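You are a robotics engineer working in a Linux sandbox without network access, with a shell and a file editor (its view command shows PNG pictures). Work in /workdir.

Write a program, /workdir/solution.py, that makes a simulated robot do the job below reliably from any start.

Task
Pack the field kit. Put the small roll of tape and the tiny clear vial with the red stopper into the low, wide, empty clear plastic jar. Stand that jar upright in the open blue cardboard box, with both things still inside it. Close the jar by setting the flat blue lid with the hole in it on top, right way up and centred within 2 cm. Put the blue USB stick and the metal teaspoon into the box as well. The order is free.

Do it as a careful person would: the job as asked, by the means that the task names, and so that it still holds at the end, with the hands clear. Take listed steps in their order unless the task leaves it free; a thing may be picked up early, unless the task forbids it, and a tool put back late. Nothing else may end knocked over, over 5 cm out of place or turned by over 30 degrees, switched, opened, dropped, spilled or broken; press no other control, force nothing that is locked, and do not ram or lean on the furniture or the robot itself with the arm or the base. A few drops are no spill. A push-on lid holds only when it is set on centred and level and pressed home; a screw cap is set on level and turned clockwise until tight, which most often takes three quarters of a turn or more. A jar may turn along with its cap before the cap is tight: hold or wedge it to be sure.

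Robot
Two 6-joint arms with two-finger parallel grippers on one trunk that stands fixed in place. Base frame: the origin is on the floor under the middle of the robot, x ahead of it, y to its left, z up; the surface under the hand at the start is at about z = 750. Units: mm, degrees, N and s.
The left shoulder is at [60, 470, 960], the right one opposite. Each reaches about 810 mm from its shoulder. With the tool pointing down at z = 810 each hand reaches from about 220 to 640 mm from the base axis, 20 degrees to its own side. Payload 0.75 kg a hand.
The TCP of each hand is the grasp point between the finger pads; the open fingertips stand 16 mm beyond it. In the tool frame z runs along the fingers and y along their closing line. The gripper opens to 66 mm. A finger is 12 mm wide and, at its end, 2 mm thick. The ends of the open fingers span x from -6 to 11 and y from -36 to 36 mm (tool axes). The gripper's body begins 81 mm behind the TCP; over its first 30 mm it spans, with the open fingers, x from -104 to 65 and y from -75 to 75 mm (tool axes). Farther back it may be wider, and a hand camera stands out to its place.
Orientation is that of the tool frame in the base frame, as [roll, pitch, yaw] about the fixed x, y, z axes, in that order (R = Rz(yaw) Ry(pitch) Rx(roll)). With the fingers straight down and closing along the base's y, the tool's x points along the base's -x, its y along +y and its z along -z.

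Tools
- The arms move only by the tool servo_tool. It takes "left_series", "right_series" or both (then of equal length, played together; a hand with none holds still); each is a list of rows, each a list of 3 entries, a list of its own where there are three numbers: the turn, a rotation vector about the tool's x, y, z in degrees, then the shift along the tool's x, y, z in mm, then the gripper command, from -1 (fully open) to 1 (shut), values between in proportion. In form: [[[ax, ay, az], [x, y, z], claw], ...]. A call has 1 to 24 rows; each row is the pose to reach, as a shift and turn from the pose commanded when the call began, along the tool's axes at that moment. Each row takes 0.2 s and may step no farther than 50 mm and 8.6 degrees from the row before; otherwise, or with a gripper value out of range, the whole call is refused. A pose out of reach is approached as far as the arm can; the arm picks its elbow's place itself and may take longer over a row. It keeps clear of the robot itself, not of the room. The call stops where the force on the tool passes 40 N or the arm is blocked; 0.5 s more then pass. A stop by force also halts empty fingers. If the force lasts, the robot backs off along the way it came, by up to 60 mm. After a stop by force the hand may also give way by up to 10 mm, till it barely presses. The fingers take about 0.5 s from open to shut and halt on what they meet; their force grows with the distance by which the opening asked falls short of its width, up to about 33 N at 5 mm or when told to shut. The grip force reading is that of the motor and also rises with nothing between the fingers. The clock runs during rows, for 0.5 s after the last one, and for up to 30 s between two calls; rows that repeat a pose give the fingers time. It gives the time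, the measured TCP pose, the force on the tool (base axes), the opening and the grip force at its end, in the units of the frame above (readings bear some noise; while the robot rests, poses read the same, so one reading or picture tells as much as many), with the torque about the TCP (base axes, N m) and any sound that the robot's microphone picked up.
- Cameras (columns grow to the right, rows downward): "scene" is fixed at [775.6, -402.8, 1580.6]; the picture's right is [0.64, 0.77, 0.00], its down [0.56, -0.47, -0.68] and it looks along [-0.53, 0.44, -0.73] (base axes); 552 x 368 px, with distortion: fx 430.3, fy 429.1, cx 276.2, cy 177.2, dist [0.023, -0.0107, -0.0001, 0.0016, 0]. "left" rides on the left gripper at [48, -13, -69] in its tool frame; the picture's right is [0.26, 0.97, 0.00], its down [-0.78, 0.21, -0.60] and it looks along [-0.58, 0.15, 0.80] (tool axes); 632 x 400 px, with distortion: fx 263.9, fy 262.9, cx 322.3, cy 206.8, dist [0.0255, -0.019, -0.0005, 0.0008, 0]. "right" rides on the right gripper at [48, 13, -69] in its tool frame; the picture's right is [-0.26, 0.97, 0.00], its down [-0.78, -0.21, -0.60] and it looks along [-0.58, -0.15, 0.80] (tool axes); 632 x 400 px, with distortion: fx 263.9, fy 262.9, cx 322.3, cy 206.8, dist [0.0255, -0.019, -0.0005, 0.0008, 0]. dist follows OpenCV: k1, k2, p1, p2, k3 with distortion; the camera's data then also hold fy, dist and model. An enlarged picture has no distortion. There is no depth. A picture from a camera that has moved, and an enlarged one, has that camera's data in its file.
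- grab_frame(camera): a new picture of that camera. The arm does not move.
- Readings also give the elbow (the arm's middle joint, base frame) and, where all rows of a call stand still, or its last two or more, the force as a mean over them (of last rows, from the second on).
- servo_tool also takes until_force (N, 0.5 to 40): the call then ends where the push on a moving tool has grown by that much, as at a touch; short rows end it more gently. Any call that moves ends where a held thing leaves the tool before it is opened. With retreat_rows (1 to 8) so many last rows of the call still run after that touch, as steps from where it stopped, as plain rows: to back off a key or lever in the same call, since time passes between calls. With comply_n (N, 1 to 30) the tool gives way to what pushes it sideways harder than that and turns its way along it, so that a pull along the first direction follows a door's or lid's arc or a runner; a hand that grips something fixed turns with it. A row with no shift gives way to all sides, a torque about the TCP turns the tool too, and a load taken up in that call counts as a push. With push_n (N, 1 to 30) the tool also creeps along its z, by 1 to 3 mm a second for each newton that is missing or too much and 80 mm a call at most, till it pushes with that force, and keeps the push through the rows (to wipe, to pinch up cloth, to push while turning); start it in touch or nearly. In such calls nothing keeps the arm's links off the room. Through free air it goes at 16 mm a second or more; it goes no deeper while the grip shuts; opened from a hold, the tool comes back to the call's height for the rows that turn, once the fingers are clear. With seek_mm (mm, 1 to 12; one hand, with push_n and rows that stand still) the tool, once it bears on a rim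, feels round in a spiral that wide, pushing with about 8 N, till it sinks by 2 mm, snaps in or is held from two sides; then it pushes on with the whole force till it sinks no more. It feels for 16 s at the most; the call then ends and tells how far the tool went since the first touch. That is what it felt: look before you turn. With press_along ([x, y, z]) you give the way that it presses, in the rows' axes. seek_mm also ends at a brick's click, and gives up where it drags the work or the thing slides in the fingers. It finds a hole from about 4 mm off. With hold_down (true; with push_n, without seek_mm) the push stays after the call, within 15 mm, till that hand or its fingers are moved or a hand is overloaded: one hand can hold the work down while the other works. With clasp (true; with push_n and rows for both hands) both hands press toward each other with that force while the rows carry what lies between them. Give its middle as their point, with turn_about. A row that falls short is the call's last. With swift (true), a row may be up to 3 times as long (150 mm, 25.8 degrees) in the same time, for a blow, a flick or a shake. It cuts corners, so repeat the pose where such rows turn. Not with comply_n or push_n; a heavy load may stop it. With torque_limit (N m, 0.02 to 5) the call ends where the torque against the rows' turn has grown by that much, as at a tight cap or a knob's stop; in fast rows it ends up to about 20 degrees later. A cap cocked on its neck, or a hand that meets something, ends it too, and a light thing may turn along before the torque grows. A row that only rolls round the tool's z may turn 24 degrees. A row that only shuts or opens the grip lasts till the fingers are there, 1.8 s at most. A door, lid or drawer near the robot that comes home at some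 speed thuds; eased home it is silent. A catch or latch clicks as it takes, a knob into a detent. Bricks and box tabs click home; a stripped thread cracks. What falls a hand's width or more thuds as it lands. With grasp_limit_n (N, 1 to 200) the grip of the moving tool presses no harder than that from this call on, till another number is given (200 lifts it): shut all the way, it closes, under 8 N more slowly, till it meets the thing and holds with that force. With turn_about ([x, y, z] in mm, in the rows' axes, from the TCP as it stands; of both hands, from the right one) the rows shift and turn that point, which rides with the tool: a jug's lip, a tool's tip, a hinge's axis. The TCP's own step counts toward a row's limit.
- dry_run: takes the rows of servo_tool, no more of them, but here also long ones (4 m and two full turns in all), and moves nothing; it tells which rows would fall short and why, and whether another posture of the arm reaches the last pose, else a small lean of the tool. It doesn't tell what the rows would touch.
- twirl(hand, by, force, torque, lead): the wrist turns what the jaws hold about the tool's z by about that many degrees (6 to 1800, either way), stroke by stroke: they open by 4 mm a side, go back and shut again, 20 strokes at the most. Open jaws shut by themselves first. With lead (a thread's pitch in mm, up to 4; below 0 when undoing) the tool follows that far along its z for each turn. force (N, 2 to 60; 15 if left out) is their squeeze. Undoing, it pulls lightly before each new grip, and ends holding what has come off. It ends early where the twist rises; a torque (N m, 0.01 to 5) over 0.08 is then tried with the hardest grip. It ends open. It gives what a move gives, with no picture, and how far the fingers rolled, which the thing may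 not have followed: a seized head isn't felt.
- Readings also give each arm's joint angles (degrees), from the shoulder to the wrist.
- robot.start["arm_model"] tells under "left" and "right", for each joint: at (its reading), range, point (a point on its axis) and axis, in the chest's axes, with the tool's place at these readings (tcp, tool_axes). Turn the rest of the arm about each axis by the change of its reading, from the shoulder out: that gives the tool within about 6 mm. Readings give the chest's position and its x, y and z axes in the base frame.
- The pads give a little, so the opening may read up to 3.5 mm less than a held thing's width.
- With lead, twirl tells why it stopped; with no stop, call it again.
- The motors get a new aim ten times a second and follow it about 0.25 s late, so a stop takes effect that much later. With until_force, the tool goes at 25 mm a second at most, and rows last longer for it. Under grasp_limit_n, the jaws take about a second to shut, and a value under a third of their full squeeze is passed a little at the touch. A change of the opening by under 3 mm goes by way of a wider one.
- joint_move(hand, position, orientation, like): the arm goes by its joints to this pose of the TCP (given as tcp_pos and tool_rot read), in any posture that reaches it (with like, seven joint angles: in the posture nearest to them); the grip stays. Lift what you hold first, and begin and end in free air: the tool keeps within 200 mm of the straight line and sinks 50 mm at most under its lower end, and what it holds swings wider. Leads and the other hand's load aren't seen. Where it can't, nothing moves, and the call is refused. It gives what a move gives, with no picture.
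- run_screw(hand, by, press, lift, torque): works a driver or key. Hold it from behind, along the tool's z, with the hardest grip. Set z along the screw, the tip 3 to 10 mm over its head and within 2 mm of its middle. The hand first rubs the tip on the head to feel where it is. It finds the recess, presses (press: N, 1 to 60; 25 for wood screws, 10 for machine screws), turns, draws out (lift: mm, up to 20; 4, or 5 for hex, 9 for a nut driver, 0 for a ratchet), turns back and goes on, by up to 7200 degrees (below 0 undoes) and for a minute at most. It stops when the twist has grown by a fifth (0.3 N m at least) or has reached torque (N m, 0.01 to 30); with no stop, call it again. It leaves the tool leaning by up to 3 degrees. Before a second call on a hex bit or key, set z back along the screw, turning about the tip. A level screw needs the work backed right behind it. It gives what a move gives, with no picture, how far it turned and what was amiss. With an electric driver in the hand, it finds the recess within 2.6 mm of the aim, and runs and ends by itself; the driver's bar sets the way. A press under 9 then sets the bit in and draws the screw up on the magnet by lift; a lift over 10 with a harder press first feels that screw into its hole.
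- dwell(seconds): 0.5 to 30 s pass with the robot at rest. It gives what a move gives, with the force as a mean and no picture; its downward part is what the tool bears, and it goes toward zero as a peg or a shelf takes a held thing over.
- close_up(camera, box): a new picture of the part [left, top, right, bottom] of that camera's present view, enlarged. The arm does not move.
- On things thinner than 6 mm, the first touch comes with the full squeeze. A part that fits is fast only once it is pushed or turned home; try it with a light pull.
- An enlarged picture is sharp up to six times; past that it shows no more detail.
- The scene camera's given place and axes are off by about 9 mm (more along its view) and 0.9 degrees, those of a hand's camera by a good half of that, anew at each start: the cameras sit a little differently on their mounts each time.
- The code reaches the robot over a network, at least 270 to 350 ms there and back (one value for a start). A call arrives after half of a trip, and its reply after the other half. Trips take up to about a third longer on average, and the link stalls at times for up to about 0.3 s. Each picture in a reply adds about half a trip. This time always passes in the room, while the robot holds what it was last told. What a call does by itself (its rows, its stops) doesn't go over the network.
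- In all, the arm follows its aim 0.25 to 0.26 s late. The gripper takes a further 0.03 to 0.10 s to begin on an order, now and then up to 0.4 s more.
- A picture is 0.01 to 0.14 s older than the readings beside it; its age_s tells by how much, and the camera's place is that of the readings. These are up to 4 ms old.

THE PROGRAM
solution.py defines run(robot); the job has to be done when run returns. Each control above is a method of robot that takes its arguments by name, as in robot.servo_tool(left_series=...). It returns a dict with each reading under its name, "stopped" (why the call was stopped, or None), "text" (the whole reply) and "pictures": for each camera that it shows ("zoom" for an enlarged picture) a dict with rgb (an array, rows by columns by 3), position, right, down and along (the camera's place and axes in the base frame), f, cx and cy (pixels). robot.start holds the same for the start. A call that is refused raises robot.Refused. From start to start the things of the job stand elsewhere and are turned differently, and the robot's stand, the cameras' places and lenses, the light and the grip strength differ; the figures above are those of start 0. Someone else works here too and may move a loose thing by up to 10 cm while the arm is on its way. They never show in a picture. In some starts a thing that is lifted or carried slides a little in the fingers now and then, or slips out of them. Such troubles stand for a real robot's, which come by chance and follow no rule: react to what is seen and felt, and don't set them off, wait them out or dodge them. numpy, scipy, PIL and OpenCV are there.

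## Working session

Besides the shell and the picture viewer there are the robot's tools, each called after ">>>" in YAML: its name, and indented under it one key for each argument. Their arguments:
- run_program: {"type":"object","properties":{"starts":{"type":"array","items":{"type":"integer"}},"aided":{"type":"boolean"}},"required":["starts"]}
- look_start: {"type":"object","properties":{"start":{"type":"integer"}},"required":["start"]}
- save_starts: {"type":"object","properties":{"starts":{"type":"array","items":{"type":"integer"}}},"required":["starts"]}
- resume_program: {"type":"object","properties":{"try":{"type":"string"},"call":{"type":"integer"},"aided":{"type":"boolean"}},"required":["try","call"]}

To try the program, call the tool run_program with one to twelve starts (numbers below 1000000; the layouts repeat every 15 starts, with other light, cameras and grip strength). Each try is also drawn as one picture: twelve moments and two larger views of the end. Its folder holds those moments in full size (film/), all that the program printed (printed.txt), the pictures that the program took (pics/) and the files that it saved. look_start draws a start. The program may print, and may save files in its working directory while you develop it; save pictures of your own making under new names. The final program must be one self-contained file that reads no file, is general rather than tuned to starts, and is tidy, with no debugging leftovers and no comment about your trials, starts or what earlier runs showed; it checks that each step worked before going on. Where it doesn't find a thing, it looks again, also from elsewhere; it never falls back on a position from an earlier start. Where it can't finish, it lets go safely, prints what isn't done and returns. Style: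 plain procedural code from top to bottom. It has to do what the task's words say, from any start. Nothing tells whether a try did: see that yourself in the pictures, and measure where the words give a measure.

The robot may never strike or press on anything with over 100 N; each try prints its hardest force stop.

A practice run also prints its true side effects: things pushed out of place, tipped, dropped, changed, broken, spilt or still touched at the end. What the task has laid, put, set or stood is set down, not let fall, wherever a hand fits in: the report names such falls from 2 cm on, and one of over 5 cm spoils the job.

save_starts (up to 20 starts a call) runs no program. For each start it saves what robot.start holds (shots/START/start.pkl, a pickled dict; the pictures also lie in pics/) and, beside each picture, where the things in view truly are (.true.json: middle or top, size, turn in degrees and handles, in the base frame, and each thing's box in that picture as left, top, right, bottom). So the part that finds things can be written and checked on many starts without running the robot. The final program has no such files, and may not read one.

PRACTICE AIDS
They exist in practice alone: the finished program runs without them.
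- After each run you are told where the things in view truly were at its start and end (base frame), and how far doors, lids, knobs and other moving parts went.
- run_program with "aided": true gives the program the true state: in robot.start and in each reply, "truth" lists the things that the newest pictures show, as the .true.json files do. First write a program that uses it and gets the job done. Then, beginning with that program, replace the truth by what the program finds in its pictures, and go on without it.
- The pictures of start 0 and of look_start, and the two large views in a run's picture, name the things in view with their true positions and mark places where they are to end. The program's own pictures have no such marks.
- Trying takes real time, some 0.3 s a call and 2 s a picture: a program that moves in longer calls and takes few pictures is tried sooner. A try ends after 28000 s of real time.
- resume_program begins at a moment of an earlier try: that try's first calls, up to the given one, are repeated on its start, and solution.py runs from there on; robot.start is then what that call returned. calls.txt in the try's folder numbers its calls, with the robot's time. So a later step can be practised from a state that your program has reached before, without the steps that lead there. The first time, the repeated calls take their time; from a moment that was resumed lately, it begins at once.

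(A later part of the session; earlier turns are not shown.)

```bash
cd /workdir && cat src/f_find.py && cat tools/trace.py tools/build.sh tools/ed.py tools/t10.py
```

```text
# ---------------------------------------------------------------- finding things in the pictures

# Hue, its tolerance, and the least saturation.
COLOURS = {"box": (203, 9, 0.4), "lid": (222, 10, 0.4), "stick": (226, 13, 0.3), "tape": (188, 18, 0.22),
           "vial": (357, 16, 0.42), "mat": (172, 22, 0.15)}
CLOTH_STEPS = (0, 31), (29, 16), (29, -16)
SPOON_BOWL = 47.5, 8.5, 0, 14
SPOON_HANDLE = (3, (-50, 16, 0, 4.5)), (7, (-18, 16, 0, 3.5)), (10, (10, 12, 0, 2.5))  # height and outline of its parts


def whitened(view, masked=True):
    """A view with the cloth's white at one and with no value where the hand's own fingers are."""
    rgb = view["rgb"].astype(np.float32) / scene["casts"][view["camera"]]
    rgb /= np.percentile(rgb.mean(2), 92)
    if masked and view["camera"] != "scene":
        p, R = true_tool(view["camera"], view["q"], arms[view["camera"]]["error"])
        points = hand_points(view["width"])
        for side in (1, -1):
            rays = (p + points[(points[:, 1] * side >= 0) & (points[:, 2] > -54)] @ R.T - view["p"]) @ view["R"]
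            uv = (rays / np.maximum(rays[:, 2:], 5)) @ view["K"][:2].T
            cv2.fillConvexPoly(rgb, cv2.convexHull(uv.astype(np.int32)), [np.nan] * 3)
    return dict(view, rgb=rgb)


def colour_cast(picture):
    pixels = picture["rgb"].reshape(-1, 3).astype(np.float32)
    white = np.median(pixels[pixels.min(1) > np.percentile(pixels.min(1), 85)], 0)
    return white / white.mean()


def top_view(views, window, z):
    rgb, seen = sample(views, grid(window, z))
    seen &= ~np.isnan(rgb[..., 0])
    return np.nan_to_num(rgb) * seen[..., None], seen


def colour_map(views, window, levels, name):
    """From 0 to 1, how far all levels show a thing's colour; no value where one of them is hidden."""
    hue, tolerance, least = COLOURS[name]
    layers = []
    for z in levels:
        rgb, seen = top_view(views, window, z)
        h, s, v = cv2.split(cv2.cvtColor(cv2.GaussianBlur(rgb, (0, 0), 0.6), cv2.COLOR_RGB2HSV))
        right_hue = np.clip(2 - np.abs(wrap(h - hue)) / tolerance, 0, 1)
        saturated = np.clip((s * v / (v + 0.03) / least - 0.6) * 2, 0, 1)
        layers.append(np.where(seen, right_hue * saturated, np.nan))
    return np.min(layers, 0)


def edge_map(views, window, z):
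    """Edges as complex numbers: their clearness, at twice the angle of their normal."""
    rgb, seen = top_view(views, window, z)
    tone = cv2.GaussianBlur(np.log(rgb + 0.15), (0, 0), 0.5)
    tone = 3 * tone - 2 * tone.mean(2, keepdims=True)
    slope = cv2.Sobel(tone, cv2.CV_32F, 0, 1, scale=0.125) + 1j * cv2.Sobel(tone, cv2.CV_32F, 1, 0, scale=0.125)
    square, energy = (slope ** 2).mean(2), (np.abs(slope) ** 2).mean(2)
    scale = 0.75 * cv2.GaussianBlur(energy, (0, 0), 0.7) + 0.25 * cv2.GaussianBlur(energy, (0, 0), 2.5) + 0.015 ** 2
    square = cv2.GaussianBlur(square.real, (0, 0), 0.7) + 1j * cv2.GaussianBlur(square.imag, (0, 0), 0.7)
    return np.where(cv2.erode(seen.astype(np.uint8), disc(5)), square / scale, np.nan)


def tone_map(views, window, z):
    """Brightness as a share of the white nearby."""
    rgb, seen = top_view(views, window, z)
    grey = cv2.GaussianBlur(rgb.mean(2), (0, 0), 0.6)
    white = cv2.blur(cv2.morphologyEx(grey, cv2.MORPH_CLOSE, np.ones((35, 35), np.uint8)), (15, 15))
    return np.where(cv2.erode(seen.astype(np.uint8), disc(5)), grey / np.maximum(white, 0.3), np.nan)


def oddness_map(tone):
    """From 0 to 1, where the tone is unlike that one step of the cloth's pattern away, on most sides."""
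    low, high = cv2.erode(np.nan_to_num(tone, nan=9), disc(5)), cv2.dilate(np.nan_to_num(tone), disc(5))
    low, high = (np.pad(np.where(np.isnan(tone), np.nan, bound), 32, constant_values=np.nan) for bound in (low, high))
    rows, columns = tone.shape
    parts = [np.s_[32 + way * x:32 + way * x + rows, 32 + way * y:32 + way * y + columns]
             for x, y in CLOTH_STEPS for way in (1, -1)]
    odd = np.sort([np.maximum(tone - high[part], low[part] - tone) for part in parts], 0)
    return np.clip((np.where(np.isnan(odd[4]), odd[1], odd[2]) - 0.04) * 8, 0, 1)


def foreign_map(views, window, z):
    """One where there is neither the cloth nor the white floor of the box."""
    rgb, seen = top_view(views, window, z)
    rgb = cv2.blur(rgb, (3, 3))
    plain = np.ptp(rgb, axis=2) < 0.04 + 0.25 * rgb.max(2)
    near_white = cv2.dilate(cv2.erode((plain & (rgb.min(2) > 0.35)).astype(np.uint8), disc(5)), disc(29))
    return np.where(seen, 1.0 - near_white * plain, np.nan)


def outline(middle, half_length, half_width, radius):
    """Points along a rounded rectangle, as complex numbers, and their outward normals."""
    points, normals = [], []
    for k in range(4):
        way, (reach, half) = 1j ** k, (half_width, half_length) if k % 2 else (half_length, half_width)
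        along = np.arange(-half + 1, half, 2)
        count = int(radius) if half_length < 10 or half_width else 0
        arc = np.exp(0.5j * np.pi * (np.arange(count) + 0.5) / max(count, 1))
        points += [way * (reach + radius + 1j * along), way * (reach + 1j * half + radius * arc)]
        normals += [np.full(len(along), way), way * arc]
    return middle + np.concatenate(points), np.concatenate(normals)


def edge_cue(edges, shape, weight):
    points, normals = outline(*shape)
    return edges, points, weight * normals ** 2 / len(points)


def area_cue(likeness, shape, inward, outward, weight):
    """Likeness is wanted at these distances inside of the outline, and not wanted at those outside."""
    points, normals = outline(*shape)
    offsets = np.array([-d for d in inward] + list(outward))
    shares = np.array([1 / len(inward)] * len(inward) + [-1 / max(len(outward), 1)] * len(outward))
    weights = np.repeat(weight * shares / len(points), len(points))
    return likeness, (points + offsets[:, None] * normals).ravel(), weights


def cues(name, views, window, floor):
    """Two groups of marks that together tell a thing standing on the level floor: maps, points and weights."""
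    def edges(height):
        return edge_map(views, window, floor + height)

    def colour(*heights):
        return colour_map(views, window, floor + np.array(heights), name)

    if name == "box":
        return [[edge_cue(edges(52), (0, 99, 59, 0), 1)], [area_cue(colour(2, 50), (0, 100, 60, 0), [1], [2, 5], 1)]]
    if name == "jar":
        blue = area_cue(colour_map(views, window, [floor + 50], "lid"), (0, 0, 0, 35.5), [5], [], -0.7)
        rim = edges(50)
        return [[edge_cue(rim, (0, 0, 0, 35.5), 1), blue],
                [edge_cue(rim, (0, 0, 0, 35.5), 0.4), edge_cue(edges(2), (0, 0, 0, 33), 0.8)]]
    if name == "lid":
        blue = colour(2, 6)
        return [[edge_cue(edges(6), (0, 0, 0, 37.5), 0.5), edge_cue(edges(15), (0, 0, 0, 15), 0.5)],
                [area_cue(blue, (0, 0, 0, 38), [1, 2], [1, 3], 0.7), area_cue(blue, (0, 0, 0, 28), [0], [-24], 0.3)]]
    if name == "tape":
        top, shape = edges(18), (0, 0, 0, 21.5)
        blue = area_cue(colour_map(views, window, [floor + 18], "lid"), shape, [-3], [], -0.4)
        return [[edge_cue(top, shape, 0.8), area_cue(colour(17), shape, [2, 4.5, 7], [], 0.3), blue],
                [edge_cue(top, (0, 0, 0, 12.5), 0.8), area_cue(colour(2, 17), shape, [2], [2, 5], 0.3)]]
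    if name == "stick":
        top, body = edges(7), (-6, 20, 6, 3)
        return [[area_cue(colour(3, 8), body, [1, 2.5], [1.5, 4], 1)],
                [edge_cue(top, body, 0.6), edge_cue(top, (23, 6, 6, 0), 0.4)]]
    if name == "vial":
        return [[area_cue(colour(4.5), (21, 1, 1.5, 3), [1, 2.5], [3, 6], 1)],
                [edge_cue(edges(4.5), (-4, 17, 0, 4), 1)]]
    shape, tone = SPOON_BOWL, tone_map(views, window, floor + 10)
    grey, foreign = np.clip(np.minimum(tone - 0.2, 0.85 - tone) * 8, 0, 1), foreign_map(views, window, floor + 7)
    bowl = [edge_cue(edges(10), shape, 0.7), area_cue(oddness_map(tone), shape, [2, 6], [6], 0.4),
            area_cue(grey, shape, [2, 5, 8], [6], 0.5), area_cue(foreign, shape, [3, -5], [], -0.5)]
    handle = [area_cue(foreign, (-22, 44, 0, 3.5), [2, -8], [], -0.6)]
    for height, shape in SPOON_HANDLE:
        odd = oddness_map(tone_map(views, window, floor + height))
        handle += [edge_cue(edges(height), shape, 0.25), area_cue(odd, shape, [2], [5], 0.25)]
    return [bowl, handle]


def resting_height(name, tilt):
    """How high above the floor a thing's own origin is when it rests tilted about its y axis."""
    corners = [[middle + way * (half + radius), 0, z] for middle, half, _, radius, height in SHAPES[name]
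               for way in (1, -1) for z in (0, height)]
    return -(corners @ turn(1, tilt)[2]).min()


def askew_cues(name, views, window, level, tilt):
    """The two groups of marks for a tilted thing. Each mark is read at its own height, as a mean over the views."""
    @functools.cache
    def layer_map(colour, z):
        stack = np.array([colour_map([view], window, [z], colour) if colour else edge_map([view], window, z)
                          for view in views])
        return np.nansum(stack, 0) / np.maximum(np.isfinite(stack).sum(0), 1.5)

    def layered(colour, points, heights, weights):
        x, _, z = turn(1, tilt) @ np.broadcast_arrays(points.real, points.imag, heights)
        layers = 3 * np.round((level + z) / 3)
        return [(layer_map(colour, layer), (x + 1j * points.imag)[layers == layer], weights[layers == layer])
                for layer in set(layers)]

    def edges(shape, height, weight):
        points, normals = outline(*shape)
        normals = normals.real + 1j * normals.imag * np.cos(np.radians(tilt))
        return layered(None, points, height, weight * normals ** 2 / np.sum(np.abs(normals) ** 2))

    def area(colour, shape, height, inward, outward, weight):
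        _, points, weights = area_cue(None, shape, inward, outward, weight)
        return layered(colour, points, height, weights)

    if name == "jar":
        heights, sides = (v.ravel() for v in np.meshgrid(np.arange(3, 49, 2), [1j, -1j]))
        walls = layered(None, sides * (34 + heights / 25), heights, 0.3 * sides ** 2 / len(sides))
        blue = area("box", (0, 0, 0, 35), 25, [5], [], -0.5)
        return [edges((0, 0, 0, 35.5), 50, 0.7) + walls + blue, edges((0, 0, 0, 34), 1, 0.7) + walls]
    if name == "lid":
        return [edges((0, 0, 0, 37.5), 4, 0.6) + edges((0, 0, 0, 15), 15, 0.4),
                area(name, (0, 0, 0, 38), 5, [3, 14], [5], 1)]
    if name == "tape":
        shape = 0, 0, 0, 21.5
        return [edges(shape, 18, 0.5) + edges(shape, 0, 0.5), area(name, shape, 9, [3], [8], 1)]
    if name == "stick":
        body = -6, 20, 6, 3
        return [edges(body, 6, 0.6) + edges((23, 6, 6, 0), 6, 0.4), area(name, body, 5, [2], [4], 1)]
    if name == "vial":
        return [edges((-4, 17, 0, 4), 4.5, 1), area(name, (21, 1, 1.5, 3), 4.5, [2], [5], 1)]
    return [edges(SPOON_BOWL, 10, 1.2) + area("box", SPOON_BOWL, 10, [2], [], -0.5),
            sum((edges(shape, z, 0.4) + area("box", shape, z, [2], [], -0.2) for z, shape in SPOON_HANDLE), [])]


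def turned(points, weights, spin):
    """Marks turned by a complex number. The weights of edges turn along, by twice the angle."""
    return points * spin, weights * spin ** 2 if np.iscomplexobj(weights) else weights


def both(scores):
    return np.sqrt(np.maximum(scores[0], 0) * np.maximum(scores[1], 0))


def rough_score(planes, points, weights):
    """The score of one set of marks at every place of a map with 2 mm to the pixel."""
    size = int(np.abs(points).max() / 2) + 1
    kernel, cells = np.zeros((2 * size + 1, 2 * size + 1), complex), np.round(points / 2) + size * (1 + 1j)
    np.add.at(kernel, (cells.real.astype(int), cells.imag.astype(int)), weights)
    return sum(cv2.filter2D(planes[..., k], -1, part, borderType=cv2.BORDER_CONSTANT)
               for k, part in enumerate((kernel.real, kernel.imag)) if part.any())


def rough_matches(groups, yaws, reach):
    """The best few poses within reach of the maps' middle, on a grid of 2 mm: place, as a complex number, and turn."""
    groups = [[(cv2.GaussianBlur(np.nan_to_num(planes), (0, 0), 0.8)[::2, ::2], points, weights)
               for planes, points, weights in group] for group in groups]
    best = best_yaw = 0
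    for yaw in yaws:
        spin = np.exp(1j * np.radians(yaw))
        score = both([sum(rough_score(planes, *turned(points, weights, spin)) for planes, points, weights in group)
                      for group in groups])
        best, best_yaw = np.maximum(best, score), np.where(score > best, yaw, best_yaw)
    best *= 2 * length(np.moveaxis(np.indices(best.shape), 0, -1) - np.array(best.shape) / 2) < reach
    rows, columns = np.nonzero((best == cv2.dilate(best, disc(7))) & (best > 0))
    order = np.argsort(-best[rows, columns])[:8]
    return [(2 * (rows[k] + 1j * columns[k]), best_yaw[rows[k], columns[k]]) for k in order]


def fine_score(group, places, yaws):
    """The score of a group of marks at each pose, and the share of the marks that is in view."""
    total, in_view = 0, []
    for planes, points, weights in group:
        points, weights = turned(points, weights, np.exp(1j * np.radians(yaws))[:, None])
        at = (places[:, None] + points).astype(np.complex64)
        values = cv2.remap(planes, at.imag, at.real, cv2.INTER_LINEAR, borderValue=[np.nan] * 2) @ [1, 1j]
        total = total + np.nansum((values * np.conj(weights)).real, 1)
        in_view.append(1 - np.isnan(values).mean(1))
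    return total, np.mean(in_view, 0)


def fine_match(groups, place, yaw, yaw_step):
    moves = np.stack(np.meshgrid(*[[0, -1, 1]] * 3), -1).reshape(-1, 3)
    for step in (1.5, 1, 1, 0.5, 0.5, 0.25):
        places, yaws = place + step * (moves[:, 0] + 1j * moves[:, 1]), yaw + step * yaw_step / 3 * moves[:, 2]
        scores, in_view = np.swapaxes([fine_score(group, places, yaws) for group in groups], 0, 1)
        k = np.argmax(both(scores))
        place, yaw = places[k], yaws[k]
    return both(scores / np.maximum(in_view, 0.6) ** 0.7)[k], place, yaw


def matches(name, views, window, floor, reach=np.inf, tilt=0):
    """The poses at which a thing best fits the views within a window, the best one first."""
    level = floor + resting_height(name, tilt)
    marks = askew_cues(name, views, window, level, tilt) if tilt else cues(name, views, window, floor)
    groups = [[(np.dstack([image.real, image.imag]).astype(np.float32), points, weights)
               for image, points, weights in group] for group in marks]
    yaw_step = {"box": 3, "spoon": 5, "stick": 10, "vial": 8}.get(name, 12 if tilt else 360)
    found = []
    for place, yaw in rough_matches(groups, np.arange(0, 180 if name == "box" else 360, yaw_step), reach):
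        score, place, yaw = fine_match(groups, place, yaw, yaw_step % 360)
        at = np.array([window[0] + place.real, window[2] + place.imag, level])
        found.append({"score": score, "at": at, "yaw": yaw, "tilt": tilt})
    return sorted(found, key=lambda match: -match["score"])



# ---- tracing (development only)
_DEPTH=[0]
_TRACE=open('trace.txt','w')
def _say(*a): print(' '*_DEPTH[0]+' '.join(str(x) for x in a),file=_TRACE,flush=True)
def _fmt(x):
    if isinstance(x,dict) and 'score' in x: return '%.2f %s y%.0f'%(x['score'],x['at'],x['yaw'])+(' t%.0f'%x['tilt'] if x['tilt'] else '')
    if isinstance(x,dict): return ' '.join('%s:%s'%(k,_fmt(v)) for k,v in x.items())
    if isinstance(x,tuple) and len(x)==4: return 'cost %.0f %s lean %.0f tip %.0f y%.0f'%(x[0],x[1],np.degrees(np.arcsin(-x[2][1][2,0])),np.degrees(np.arcsin(x[2][1][2,1])),x[3])
    if isinstance(x,tuple) and len(x)==2: return '%s y%.0f'%x
    return str(x)
def _trace(n,pre=False):
    f=globals()[n]
    def g(*a,**k):
        names=[x for x in a if isinstance(x,str)]
        import inspect
        quiet=n=='sighted' and inspect.stack()[1].function in('sighted_anywhere','<listcomp>')
        if pre: print(n[0]+':'+''.join(names),end=' '); _say('>',n,*names,'call',_ROBOT[0].calls); _DEPTH[0]+=1
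        try: r=f(*a,**k)
        finally:
            if pre: _DEPTH[0]-=1
        extra=''
        if n=='sighted':
            if r: extra='d%s'%(r['at']-a[2])
            extra+=' v%s'%a[1][0].get('n','')
        if n in('lower','let_go','pick_up'):
            h=[x for x in names if x in SIDE][0]; extra='w%.1f'%arms[h]['width']
            if n=='lower': extra+=' miss%s'%(where(h)[0]-a[2])
        if not quiet and not(pre and r is None): _say(n,*names,'=',_fmt(r),extra)
        return r
    globals()[n]=g
for _n in ('sighted','sighted_anywhere','plan','lower','let_go','calibrate','forget','pick_up','take_home','best_end'): _trace(_n)
for _n in ('pack','search','put_aside','search_askew'): _trace(_n,True)
_record=record
def record(name,match):
    if match['tilt']: _say('ASKEW',name,_fmt(match))
    _record(name,match)
#!/bin/bash
cd /workdir
case "$1" in
 final) cat src/[a-z]_*.py > solution.py;;
 dev) cat src/[a-z]_*.py tools/dbg_tail.py $2 > solution.py;;
 *) cat src/[a-y]_*.py $1 tools/dbg_tail.py > solution.py;;
esac
python3 -m py_compile solution.py && wc -l solution.py
def sub(f,a,b):
    s=open('/workdir/src/'+f).read(); assert s.count(a)==1,(f,a,s.count(a)); open('/workdir/src/'+f,'w').write(s.replace(a,b))
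def between(f,a,b,new):
    s=open('/workdir/src/'+f).read(); i=s.index(a); j=s.index(b,i) if b else len(s); open('/workdir/src/'+f,'w').write(s[:i]+new+s[j:])
from lib import *
import time
d=load('004_start0')
for h in arms: arms[h]['error']=np.zeros(17)
NAMES={'open kit box':'box','collecting jar':'jar','tape roll':'tape','jar lid':'lid','usb stick':'stick','teaspoon':'spoon','small vial':'vial'}
def layout(s):
    T={}
    for f in glob.glob(f'../shots/{s}/pics/*.true.json'):
        for t in json.load(open(f))['things']: T[t['name']]=t
    things.clear(); set_by_hand.clear()
    for n,m in NAMES.items():
        if n in T: t=T[n]; things[m]={'at':np.array(t['centre'][:2]+[t['foot_top_z'][0]]),'yaw':t['yaw'],'tilt':0}
    things['vial']={'at':things['jar']['at']+[-80,-32,0],'yaw':90.,'tilt':0}
def sim(name):
    out=''
    for attempt in (1,2,3):
        t0=time.time(); goals=goal_poses(name); o=plan(name,goals); direct=o is not None and o[0]<60+30*attempt
        if not direct: out+='RELAY(%s) '%(o and round(o[0])); goals=relay_poses(name); o=plan(name,goals)
        if not o: return name+' NONE'
        cost,hand,grip,yaw=o
        end=next(e for e in best_poses(name,hand,grip,goals,GRIPS[name][2]+4) if can_go(hand,joints_for(hand,*carrying(grip,things[name]['at'],yaw)),*carrying(grip,*e[1:]),GRIPS[name][2]))
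        el=min(joints_for(hand,*f(grip,*x))[2] for f in (holding,carrying) for x in ((things[name]['at'],yaw),end[1:]))
        things[name]={'at':end[1].copy(),'yaw':end[2],'tilt':0}
        if direct: break
    set_by_hand.add(name)
    if name=='tape': things[name]['at'][2]=756
    tip=round(np.degrees(np.arcsin(grip[1][2,1])))
    return out+'%s %s l%d%s c%.0f e%.0f %.0fs'%(name,hand[0],round(np.degrees(np.arcsin(-grip[1][2,0]))),' t%d'%tip if tip else '',cost,el,time.time()-t0)
if __name__=='__main__':
  for s in range(15):
    layout(s)
    print(s,' | '.join(sim(n) for n in HOME),flush=True)
```

```bash
cd /workdir && cat src/d_cal.py; cat tools/stage.py; cat tools/lib.py tools/bench.py | head -120; ls; ls runs | tail -15
```

```text
# ---------------------------------------------------------------- calibration on the cloth

def cloth_levels(grey, seen):
    """The local brightness of the cloth's black and of its white, in a top view with 1 mm to the pixel."""
    patch = np.ones((25, 25), np.uint8)
    black = cv2.morphologyEx(np.where(seen, grey, 255).astype(np.float32), cv2.MORPH_OPEN, patch)
    return cv2.blur(black, (15, 15)), cv2.blur(cv2.morphologyEx(grey, cv2.MORPH_CLOSE, patch), (15, 15))


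def cloth_triangles(rgb, seen, window):
    """The middles of the whole black triangles in a top view of the window."""
    grey = cv2.GaussianBlur(rgb.mean(2), (0, 0), 0.7)
    black, white = cloth_levels(grey, seen)
    dark = ((grey < 0.55 * black + 0.45 * white) | ~seen).astype(np.uint8)
    cores = cv2.erode(cv2.morphologyEx(dark, cv2.MORPH_OPEN, disc(7)), np.ones((3, 3), np.uint8))
    count, labels, stats, middles = cv2.connectedComponentsWithStats(cores, connectivity=4)
    coloured = cv2.blur(np.ptp(rgb, axis=2) / np.maximum(white, 20), (3, 3)) > 0.33
    foreign = cv2.dilate((coloured | ~seen).astype(np.uint8), np.ones((7, 7), np.uint8))
    whole = np.bincount(labels.ravel(), foreign.ravel(), count) == 0
    whole &= (stats[:, 4] > 170) & (stats[:, 4] < 420) & (stats[:, 2:4].max(1) < 33) & (stats[:, 2:4].min(1) > 14)
    return middles[whole, ::-1] + [window[0], window[2]]


def triangles_under_hand(view):
    height = view["p"][2] - TABLE
    reach = min(450, 3 * height)
    window = (view["p"][0] - reach, view["p"][0] + reach, view["p"][1] - reach, view["p"][1] + reach)
    points = grid(window, TABLE)
    rgb, seen = sample([view], points)
    seen &= ((points - view["p"]) @ view["R"][:, 2]) ** 2 < 3 * height * view["K"][0, 0]
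    return cloth_triangles(rgb * seen[..., None], seen, window)


def bend_onto(points, seed, tree):
    """Warps points onto the nearest ones of the tree by a homography that is grown outward from one seed."""
    origin = points[seed].copy()
    at = (points - origin) / 100
    spread = length(at) * 100
    for radius, gate in ((45, 10), (70, 8), (100, 7), (140, 6), (200, 5), (300, 4), (900, 3), (900, 2), (900, 1.5)):
        gap, nearest = tree.query(at * 100 + origin)
        weight = (spread < radius) * (gap < 1.5 * gate) / np.hypot(1, 3 * gap / gate)
        x, y, one, zero = at[:, 0], at[:, 1], np.ones(len(at)), np.zeros(len(at))
        A = np.stack([np.stack([x, y, one, zero, zero, zero, -x * x, -x * y], 1),
                      np.stack([zero, zero, zero, x, y, one, -x * y, -y * y], 1)], 1) * weight[:, None, None]
        b = ((tree.data[nearest] - origin) / 100 - at) * weight[:, None]
        A = A.reshape(-1, 8)
        h = np.linalg.solve(A.T @ A + np.diag([1, 1, 0.1, 1, 1, 0.1, 4, 4]) * 0.02, A.T @ b.ravel())
        warped = np.c_[at, one] @ (np.eye(3) + np.append(h, 0).reshape(3, 3)).T
        at = warped[:, :2] / warped[:, 2:]
    return tree.query(at * 100 + origin)


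def match_cloth(view):
    """Pairs the triangles in a hand's view with those of the map. The cloth's waves tell the right pairing."""
    points = triangles_under_hand(view)
    if len(points) < 15:
        return None
    p, R = scene_camera(scene["error"])
    tree = cKDTree(on_level(p, scene["triangles"] @ R.T, TABLE)[:, :2])
    mapped = tree.query(points)[0] < 22
    company = mapped * ((length(points[:, None] - points) < 70) & mapped).sum(1)
    seed = np.argmax(company / (1 + length(points - view["p"][:2]) / (view["p"][2] - TABLE)))
    trials = [bend_onto(points + tree.data[k] - points[seed], seed, tree)
              for k in tree.query_ball_point(points[seed], 65)]
    scores = np.array([np.exp(-0.5 * (gap / 0.5) ** 2).sum() for gap, _ in trials] + [0, 0])
    if scores.max() < max(12, 1.35 * np.sort(scores)[-2]):
        return None
    gap, nearest = trials[np.argmax(scores)]
    good = gap < 1.2
    rays = (np.c_[points[good], np.full(good.sum(), TABLE)] - view["p"]) @ view["R"]
    return {"hand": view["camera"], "q": view["q"], "rays": rays, "scene_rays": scene["triangles"][nearest[good]]}


def fingertips_in_camera(hand, views):
    """Where the middle between the open fingertips lies in the camera's axes, from their outline in the views."""
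    whites = [view["rgb"].mean(2) / np.percentile(view["rgb"].mean(2), 85) for view in views]
    backdrop = cv2.GaussianBlur(np.minimum(np.max(whites, 0), 0.8).astype(np.float32), (0, 0), 0.8)
    corners = np.array([[-3.8, 2], [-1.7, 16], [8, 16], [12.9, 2]])
    rim, outward = [], []
    for a, b in zip(corners, corners[1:]):
        normal = np.array([a[1] - b[1], 0, b[0] - a[0]]) / length(b - a)
        for x, z in np.linspace(a, b, 12)[1:-1]:
            rim += [[x, -33, z], [x, 33, z]]
            outward += [normal, normal]
    rim, outward = np.array(rim), np.array(outward)
    error, (p, R) = arms[hand]["error"], arms[hand]["mount"]
    lens = dict(views[0], p=p + error[11:14], R=from_vector(error[14:17]) @ R)
    for step in (1.0, 0.25):
        shifts = np.stack(np.meshgrid(*[np.arange(-8, 9) * step] * 3), -1).reshape(-1, 1, 3)
        contrast = 0
        for sign in (1, -1):
            uv = project(lens, rim - shifts + sign * (0.3 + step) * outward).astype(np.float32)
            contrast = contrast + sign * cv2.remap(backdrop, uv[..., 0], uv[..., 1], cv2.INTER_LINEAR).mean(1)
        lens["p"] = lens["p"] + shifts[np.argmax(contrast), 0]
    return (TIP - lens["p"]) @ lens["R"] if contrast.max() > 0.2 else None


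def split_errors(errors):
    return {"scene": errors[:6], "left": errors[6:23], "right": errors[23:]}


def cloth_misfit(errors, pair):
    """How far apart, on the table, a hand's camera and the scene camera put the same triangles."""
    p, R = hand_camera(pair["hand"], pair["q"], errors[pair["hand"]])
    scene_p, scene_R = scene_camera(errors["scene"])
    return (on_level(p, pair["rays"] @ R.T, TABLE) - on_level(scene_p, pair["scene_rays"] @ scene_R.T, TABLE))[:, :2]


def fit_calibration():
    """Fits the errors of both arms and all cameras to the paired triangles and the fingertips seen so far."""
    usual = np.array([8, 8, 8, 0.7, 0.7, 0.7] + [1, 1, 1, 2.5, 2.5, 2.5, 1, 1, 1, 0.3, 0.3, 4, 4, 4, 0.3, 0.3, 0.3] * 2)

    def residuals(vector):
        errors = split_errors(vector)
        parts = [vector / usual / 3]
        for pair in scene["pairs"]:
            nearness = np.minimum(1, (pair["rays"][:, 2:] / 250) ** -2)
            parts.append((2 * nearness * cloth_misfit(errors, pair)).ravel())
        for hand, arm in arms.items():
            if arm["tips"] is not None:
                (p, R), error = arm["mount"], errors[hand]
                parts += [p + error[11:14] + from_vector(error[14:17]) @ R @ arm["tips"] - TIP] * 8
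        return np.concatenate(parts)

    start = np.r_[scene["error"], arms["left"]["error"], arms["right"]["error"]]
    errors = split_errors(least_squares(residuals, start, loss="soft_l1", x_scale=usual, max_nfev=40).x)
    scene["error"], arms["left"]["error"], arms["right"]["error"] = errors["scene"], errors["left"], errors["right"]
    scene["view"]["p"], scene["view"]["R"] = scene_camera(scene["error"])
    misfits = [np.median(length(cloth_misfit(errors, pair))) for pair in scene["pairs"]]
    if misfits and max(misfits) > 2:
        del scene["pairs"][int(np.argmax(misfits))]
        fit_calibration()


def map_cloth(robot):
    """Keeps the scene camera's rays to the cloth's triangles."""
    window = (130, 900, -750, 800)
    middles = cloth_triangles(*sample(scene_tiles(robot), grid(window, TABLE)), window)
    scene["triangles"] = (np.c_[middles, np.full(len(middles), TABLE)] - scene["p"]) @ scene["R"]


def calibrate(robot, hand):
    """Looks at the cloth from varied postures, and from spare ones too where few of the pictures can be paired."""
    postures = [(290, 330, 900, 0, 0), (280, 330, 860, 0, -70), (330, 220, 860, 0, 70), (330, 110, 880, 15, -20),
                (340, -10, 890, 25, 140), (460, 200, 880, 10, 155), (420, 260, 900, -15, -140),
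                (330, 300, 930, -15, -30), (380, 120, 920, 5, -110), (300, 180, 930, 0, 20), (420, 330, 900, 0, -90)]
    views, paired = [], 0
    for x, y, z, lean, spin in postures:
        p = np.array([x, y * SIDE[hand], z], float)
        travel(robot, hand, p, pointing(bearing(p - shoulder(hand)), lean, spin * SIDE[hand]))
        views.append(photo(robot, hand))
        pair = match_cloth(views[-1])
        if pair:
            scene["pairs"].append(pair)
            paired += 1
        if paired >= 6 and len(views) >= 7:
            break
    fit_calibration()
    arms[hand]["tips"] = fingertips_in_camera(hand, views)
    fit_calibration()
    return sum(pair["hand"] == hand for pair in scene["pairs"]) >= 3


# ---- recovery test (development only): lets each thing go once over the box's wall
_STAGED=set(); _take_home=take_home
def take_home(robot,hand):
    name=arms[hand]['held']['name']
    if name in _STAGED or name not in _DROP: return _take_home(robot,hand)
    _STAGED.add(name)
    rng=np.random.default_rng(int(things['box']['at'][0]*100)+len(name))
    end=best_end(hand,goal_poses(name)); grip=arms[hand]['held']['grip']
    path=straight_path(hand,arms[hand]['q'],*carrying(grip,*end),3)
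    ps,Rs=true_tool(hand,path,arms[hand]['error'])
    ats=ps-(Rs@grip[1].T)@grip[0]
    out=outside_by(SHAPES['box'][0],in_frame_of(things['box'],ats)); want=rng.uniform(-4,18)
    k=np.argmin(abs(out-want)); move(robot,hand,ps[k],Rs[k],speed=25)
    set_fingers(robot,hand,arms[hand]['width']+14); rise(robot,hand,CLEAR); set_fingers(robot,hand,0)
    photo(robot,'scene'); photo(robot,hand)
    t=_TRUTH.get({'jar':'collecting jar','tape':'tape roll','lid':'jar lid','stick':'usb stick','spoon':'teaspoon','vial':'small vial'}[name],{})
    _say('STAGED',name,'out %.0f'%out[k],t.get('centre'),'yaw',t.get('yaw'),'tilt',t.get('tilt'),'age',_ROBOT[0].calls-t.get('at',0))
    return False
_DROP=('spoon','jar','tape','vial')
import glob,pickle,json,sys,os
sys.path.insert(0,'/workdir/tools')
from montage import montage
for f in sorted(glob.glob('/workdir/src/[a-y]_*.py')): exec(compile(open(f).read(),f,'exec'))
np.set_printoptions(precision=1,suppress=True,linewidth=200,floatmode='fixed')
def load(run):
    d=pickle.load(open(glob.glob(f'/workdir/runs/{run}/log.pkl')[0],'rb'))
    for v in d['views']: v['rgb']=cv2.imdecode(v['rgb'],1)
    arms.clear(); arms.update(d['arms']); scene.clear(); scene.update(d['scene']); things.clear(); things.update(d['things'])
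    return d
def recal(v):
    if v['camera']=='scene': v['p'],v['R']=scene_camera(scene['error'])
    else: v['p'],v['R']=hand_camera(v['camera'],v['q'],arms[v['camera']]['error'])
    return v
def show(name,im): cv2.imwrite(f'/workdir/view/{name}.png',np.clip(im,0,255).astype(np.uint8)[:,:,::-1])
def tile(ims,cols,scale=1.0,labels=None): return montage([np.ascontiguousarray(np.clip(i,0,255).astype(np.uint8)) for i in ims],cols,scale,labels)
from lib import *
import time
NAMES={'box':'open kit box','jar':'collecting jar','tape':'tape roll','lid':'jar lid','stick':'usb stick','spoon':'teaspoon','vial':'small vial'}
def true_pose(truth,name):
    t=truth.get(NAMES[name])
    if name=='vial' and not t and 'vial stopper' in truth:
        return np.array(truth['vial stopper']['centre'])-[0,21,5],90.
    if not t: return None
    at=np.array(t['centre'][:2]+[t['foot_top_z'][0]],float); yaw=t['yaw']
    if name=='vial':
        yaw=90.
        if 'vial stopper' in truth and truth['vial stopper']['at']==t['at']: yaw=bearing(np.array(truth['vial stopper']['centre'])-t['centre'])
        at[:2]+=4*np.array([np.cos(np.radians(yaw)),np.sin(np.radians(yaw))])
    if name=='spoon': at[2]=round(t['centre'][2]-7)
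    return at,yaw
def prep(run):
    d=load(run)
    if 'casts' not in scene:
        scene['casts']={}
        for c in ('scene','left','right'):
            vs=[v for v in d['views'] if v['camera']==c]
            scene['casts'][c]=colour_cast(scene['view'] if c=='scene' else vs[0])
    for v in d['views']:
        recal(v)
        if v['camera']!='scene': v.setdefault('width',v['tools'][v['camera']][1])
    return d
def first_truth(d):
    T={}
    for v in d['views'][::-1]:
        if 'tag' not in v and not ({'put','look'}&set(v['stack'])) and v['n']<30: T.update(v['truth'])
    return T
def report(name,ms,tp,tol=22):
    good=[m for m in ms if length((m['at']-tp[0])[:2])<tol]; bad=[m for m in ms if length((m['at']-tp[0])[:2])>=tol]
    s='%s '%name
    if good:
        g=good[0]; dy=wrap(g['yaw']-tp[1]) if name in('stick','spoon','vial') else (wrap(2*(g['yaw']-tp[1]))/2 if name=='box' else 0)
        s+='%.2f(%.0f,%.0f%s)'%(g['score'],*(g['at']-tp[0])[:2],',%.0f'%dy if dy else '')
    else: s+='MISS'
    s+='/%.2f'%(bad[0]['score'] if bad else 0)
    if bad and (not good or bad[0]['score']>good[0]['score']): s+='!!'
    return s
RUNS=sorted(f.split('/')[-1] for f in glob.glob('../runs/00[456]_*') if '004_start0' not in f)
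if __name__=='__main__':
    names=sys.argv[1].split(',') if len(sys.argv)>1 else list(NAMES)
    for run in RUNS:
        d=prep(run); T=first_truth(d); t0=time.time()
        tiles=[whitened(v) for v in d['views'] if v['camera']=='scene' and 'map_cloth' in v['stack']]
        out=[]
        for name in names:
            tp=true_pose(T,name)
            if tp: out.append(report(name,matches(name,tiles,(120,760,-500,520),tp[0][2]),tp))
        print(run[4:],' '.join(out),'%.0fs'%(time.time()-t0),flush=True)
__pycache__
old
pics
runs
shots
solution.py
src
start0
tools
view
018_start64
018_start65
018_start66
019_start67
019_start68
019_start69
019_start70
019_start71
019_start72
019_start73
019_start74
019_start75
019_start76
019_start77
019_start78
```

```bash
cd /workdir && cp -r src old/src_019 && cat tools/t45.py && cd tools && python3 t45.py | tail -40
```

```text
from bench import *
d=prep('019_start74'); v=[w for w in d['views'] if w['n']==72][0]
v=dict(v,width=31.)
w=whitened(v); p,R=true_tool('left',v['q'],arms['left']['error'])
ok=~np.isnan(w['rgb'][...,0]); ok=ok.astype(np.uint8)
a=np.radians(np.arange(0,360,6)); ring=np.c_[np.cos(a),np.sin(a),0*a]
lid=project(v,p+(ring*40+[3,0,20])@R.T).astype(np.int32); cv2.fillConvexPoly(ok,lid,0)
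def share(o):
    s=[]
    for r,dz in ((35.5,0),(33,48)):
        uv=project(v,p+(ring*r+o+[0,0,dz])@R.T); i=in_picture(v,uv,4)
        s.append(ok[uv[i,1].astype(int),uv[i,0].astype(int)].sum()/len(a))
    return s
for z in (48,60,70):
    print('z',z,'y=',list(range(-120,121,20)))
    for x in (50,35,20,5,-80,-100,-120):
        print('%4d'%x,' '.join('%2.0f/%2.0f'%tuple(np.minimum(99,100*np.array(share(np.array([x,y,z]))))) for y in range(-120,121,20)))
g=next(g for g,c in grips('lid') if c==0); print(g[0], CARRY+g[0][2]-802)
z 48 y= [-120, -100, -80, -60, -40, -20, 0, 20, 40, 60, 80, 100, 120]
  50 15/13 25/22 30/30 37/33 18/20 13/15 17/15 20/20 35/28 50/42 55/65 52/80 45/87
  35 25/35 38/40 45/43 32/30 22/20 17/17 18/15 23/22 37/33 55/52 78/77 68/99 55/99
  20 33/48 47/53 58/50 38/33 28/27 23/22 20/18 35/33 57/43 65/53 83/67 83/83 67/99
   5 43/63 57/68 57/53 38/47 37/47 38/28  0/ 0 27/ 0 42/22 48/43 58/58 80/75 72/99
 -80 28/43 13/33  0/23  0/ 2 23/ 0 32/ 8 43/17 63/22 47/27 45/18 30/15  0/ 0  0/ 7
-100  0/22  0/ 0  0/ 0  0/ 0 28/12 48/20 67/32 99/48 73/43 57/33 40/30 18/20  0/ 0
-120  0/ 0  0/ 0  0/ 0  0/ 0 28/22 48/30 67/40 99/68 87/72 63/48 47/50 30/32  0/ 0
z 60 y= [-120, -100, -80, -60, -40, -20, 0, 20, 40, 60, 80, 100, 120]
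  50 18/13 25/23 30/30 33/33 17/20 15/17 15/15 20/20 32/27 45/40 62/60 57/80 55/92
  35 30/35 40/40 45/43 30/30 22/18 17/18 18/15 23/20 35/32 53/48 82/73 82/95 65/99
  20 38/50 55/53 53/48 37/33 27/25 22/22 20/20 32/33 52/40 63/50 78/62 99/78 78/99
   5 48/63 68/68 60/53 43/45 38/47 37/28  0/ 0 17/ 0 43/18 50/38 58/55 87/70 99/99
 -80 32/47 20/38  0/28  0/13 17/ 0 27/ 0 38/ 0 57/ 0 42/ 3 35/12 30/10  0/ 0  0/17
-100  0/28  0/15  0/ 0  0/ 0 28/ 7 37/13 48/25 80/35 62/37 57/28 40/23 20/17  0/ 0
-120  0/ 0  0/ 0  0/ 0  0/ 0 28/17 48/23 67/35 99/57 90/58 63/43 48/37 30/33  0/ 0
z 70 y= [-120, -100, -80, -60, -40, -20, 0, 20, 40, 60, 80, 100, 120]
  50 18/13 25/23 30/30 33/33 17/20 17/17 15/15 20/20 32/27 42/40 70/58 60/80 58/92
  35 35/33 40/40 45/43 30/30 20/18 15/18 17/15 23/20 33/30 50/47 78/70 99/88 72/99
  20 43/50 53/53 48/48 35/32 25/25 22/22 18/20 30/33 50/40 60/48 75/60 99/75 92/99
   5 53/63 68/70 57/52 47/43 38/45 35/28  0/ 0 10/ 0 37/13 52/35 62/52 88/67 99/88
 -80 37/52 25/42  8/30  0/15 13/ 0 22/ 0 35/ 0 55/ 0 38/ 0 30/ 3 27/ 3  0/10  0/22
-100 10/32  0/22  0/ 0  0/ 0 23/ 2 32/ 8 43/17 72/18 52/28 45/23 40/18 20/13  0/ 0
-120  0/ 0  0/ 0  0/ 0  0/ 0 28/12 48/20 65/30 99/47 92/52 65/38 50/33 33/27  0/ 0
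[ 3.0  0.0 24.5] 47.5
```

```bash
cd /workdir && for r in runs/01[789]_*; do echo -n "${r#runs/} "; grep -m7 '^sighted_anywhere' $r/trace.txt | awk '{printf "%s %s  ", $2, $4}'; echo -n " searches:"; grep '> search ' $r/trace.txt | awk '{printf " %s", $3}'; echo; done
```

```text
017_start46 box 0.96  jar 0.68  tape 1.02  lid 0.98  vial 0.83  stick 0.87  spoon 0.65   searches:
017_start52 box 0.92  jar 0.75  tape 0.77  lid 0.97  vial 0.98  stick 0.82  spoon 0.86   searches:
018_start55 box 0.95  jar 0.66  tape 1.06  lid 0.90  vial 0.95  stick 0.83  spoon 0.78   searches: lid
018_start56 box 0.98  jar 0.66  tape 1.00  lid 0.96  vial 1.03  stick 0.81  spoon 0.71   searches:
018_start57 box 0.91  jar 0.65  tape 0.98  lid 0.96  vial 0.98  stick 0.86  spoon 0.74   searches: lid
018_start58 box 0.98  jar 0.69  tape 1.06  lid 0.93  vial 1.02  stick 0.81  spoon 0.72   searches:
018_start59 box 0.97  jar 0.65  tape 1.07  lid 0.97  vial 1.05  stick 0.91  spoon 0.75   searches:
018_start60 box 0.96  jar 0.58  tape 1.04  lid 0.82  vial 1.02  stick 0.71  spoon 0.63   searches: spoon
018_start61 box 0.93  jar 0.75  tape 1.03  lid 0.96  vial 1.02  stick 0.83  spoon 0.82   searches:
018_start62 box 0.93  jar 0.79  tape 1.03  lid 0.94  vial 0.97  stick 0.82  spoon 0.59   searches:
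018_start63 box 0.94  jar 0.54  tape 1.01  lid 0.77  vial 1.03  stick 0.69  spoon 0.74   searches: tape
018_start64 box 1.00  jar 0.69  tape 1.00  lid 0.96  vial 1.01  stick 0.81  spoon 0.78   searches: lid
018_start65 box 0.87  jar 0.62  tape 0.92  lid 0.86  vial 1.01  stick 0.75  spoon 0.70   searches: tape
018_start66 box 0.96  jar 0.71  tape 1.04  lid 0.97  vial 1.02  stick 0.84  spoon 0.58   searches:
019_start67 box 0.88  jar 0.61  tape 1.01  lid 0.90  vial 0.88  stick 0.75  spoon 0.57   searches:
019_start68 box 0.99  jar 0.67  tape 1.03  lid 0.96  vial 1.04  stick 0.86  spoon 0.62   searches: spoon
019_start69 box 0.93  jar 0.77  tape 1.03  lid 0.96  vial 1.02  stick 0.79  spoon 0.74   searches:
019_start70 box 0.92  jar 0.66  tape 1.03  lid 0.91  vial 1.05  stick 0.62  spoon 0.74   searches:
019_start71 box 1.01  jar 0.70  tape 0.99  lid 0.98  vial 0.95  stick 0.83  spoon 0.72   searches:
019_start72 box 0.97  jar 0.72  tape 1.05  lid 0.93  vial 1.00  stick 0.90  spoon 0.77   searches:
019_start73 box 0.93  jar 0.74  tape 0.88  lid 0.97  vial 0.96  stick 0.88  spoon 0.68   searches: spoon
019_start74 box 0.97  jar 0.77  tape 0.98  lid 0.96  vial 1.02  stick 0.87  spoon 0.71   searches: spoon lid
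019_start75 box 0.96  jar 0.70  tape 1.05  lid 0.90  vial 1.03  stick 0.77  spoon 0.69   searches:
019_start76 box 0.98  jar 0.73  tape 0.81  lid 1.00  vial 0.97  stick 0.88  spoon 0.71   searches: tape
019_start77 box 0.95  jar 0.66  tape 0.99  lid 0.80  vial 1.03  stick 0.89  spoon None   searches: spoon spoon spoon spoon spoon spoon box box
019_start78 box 0.94  jar 0.69  tape 1.01  lid 0.92  vial 1.03  stick 0.75  spoon 0.72   searches:
```

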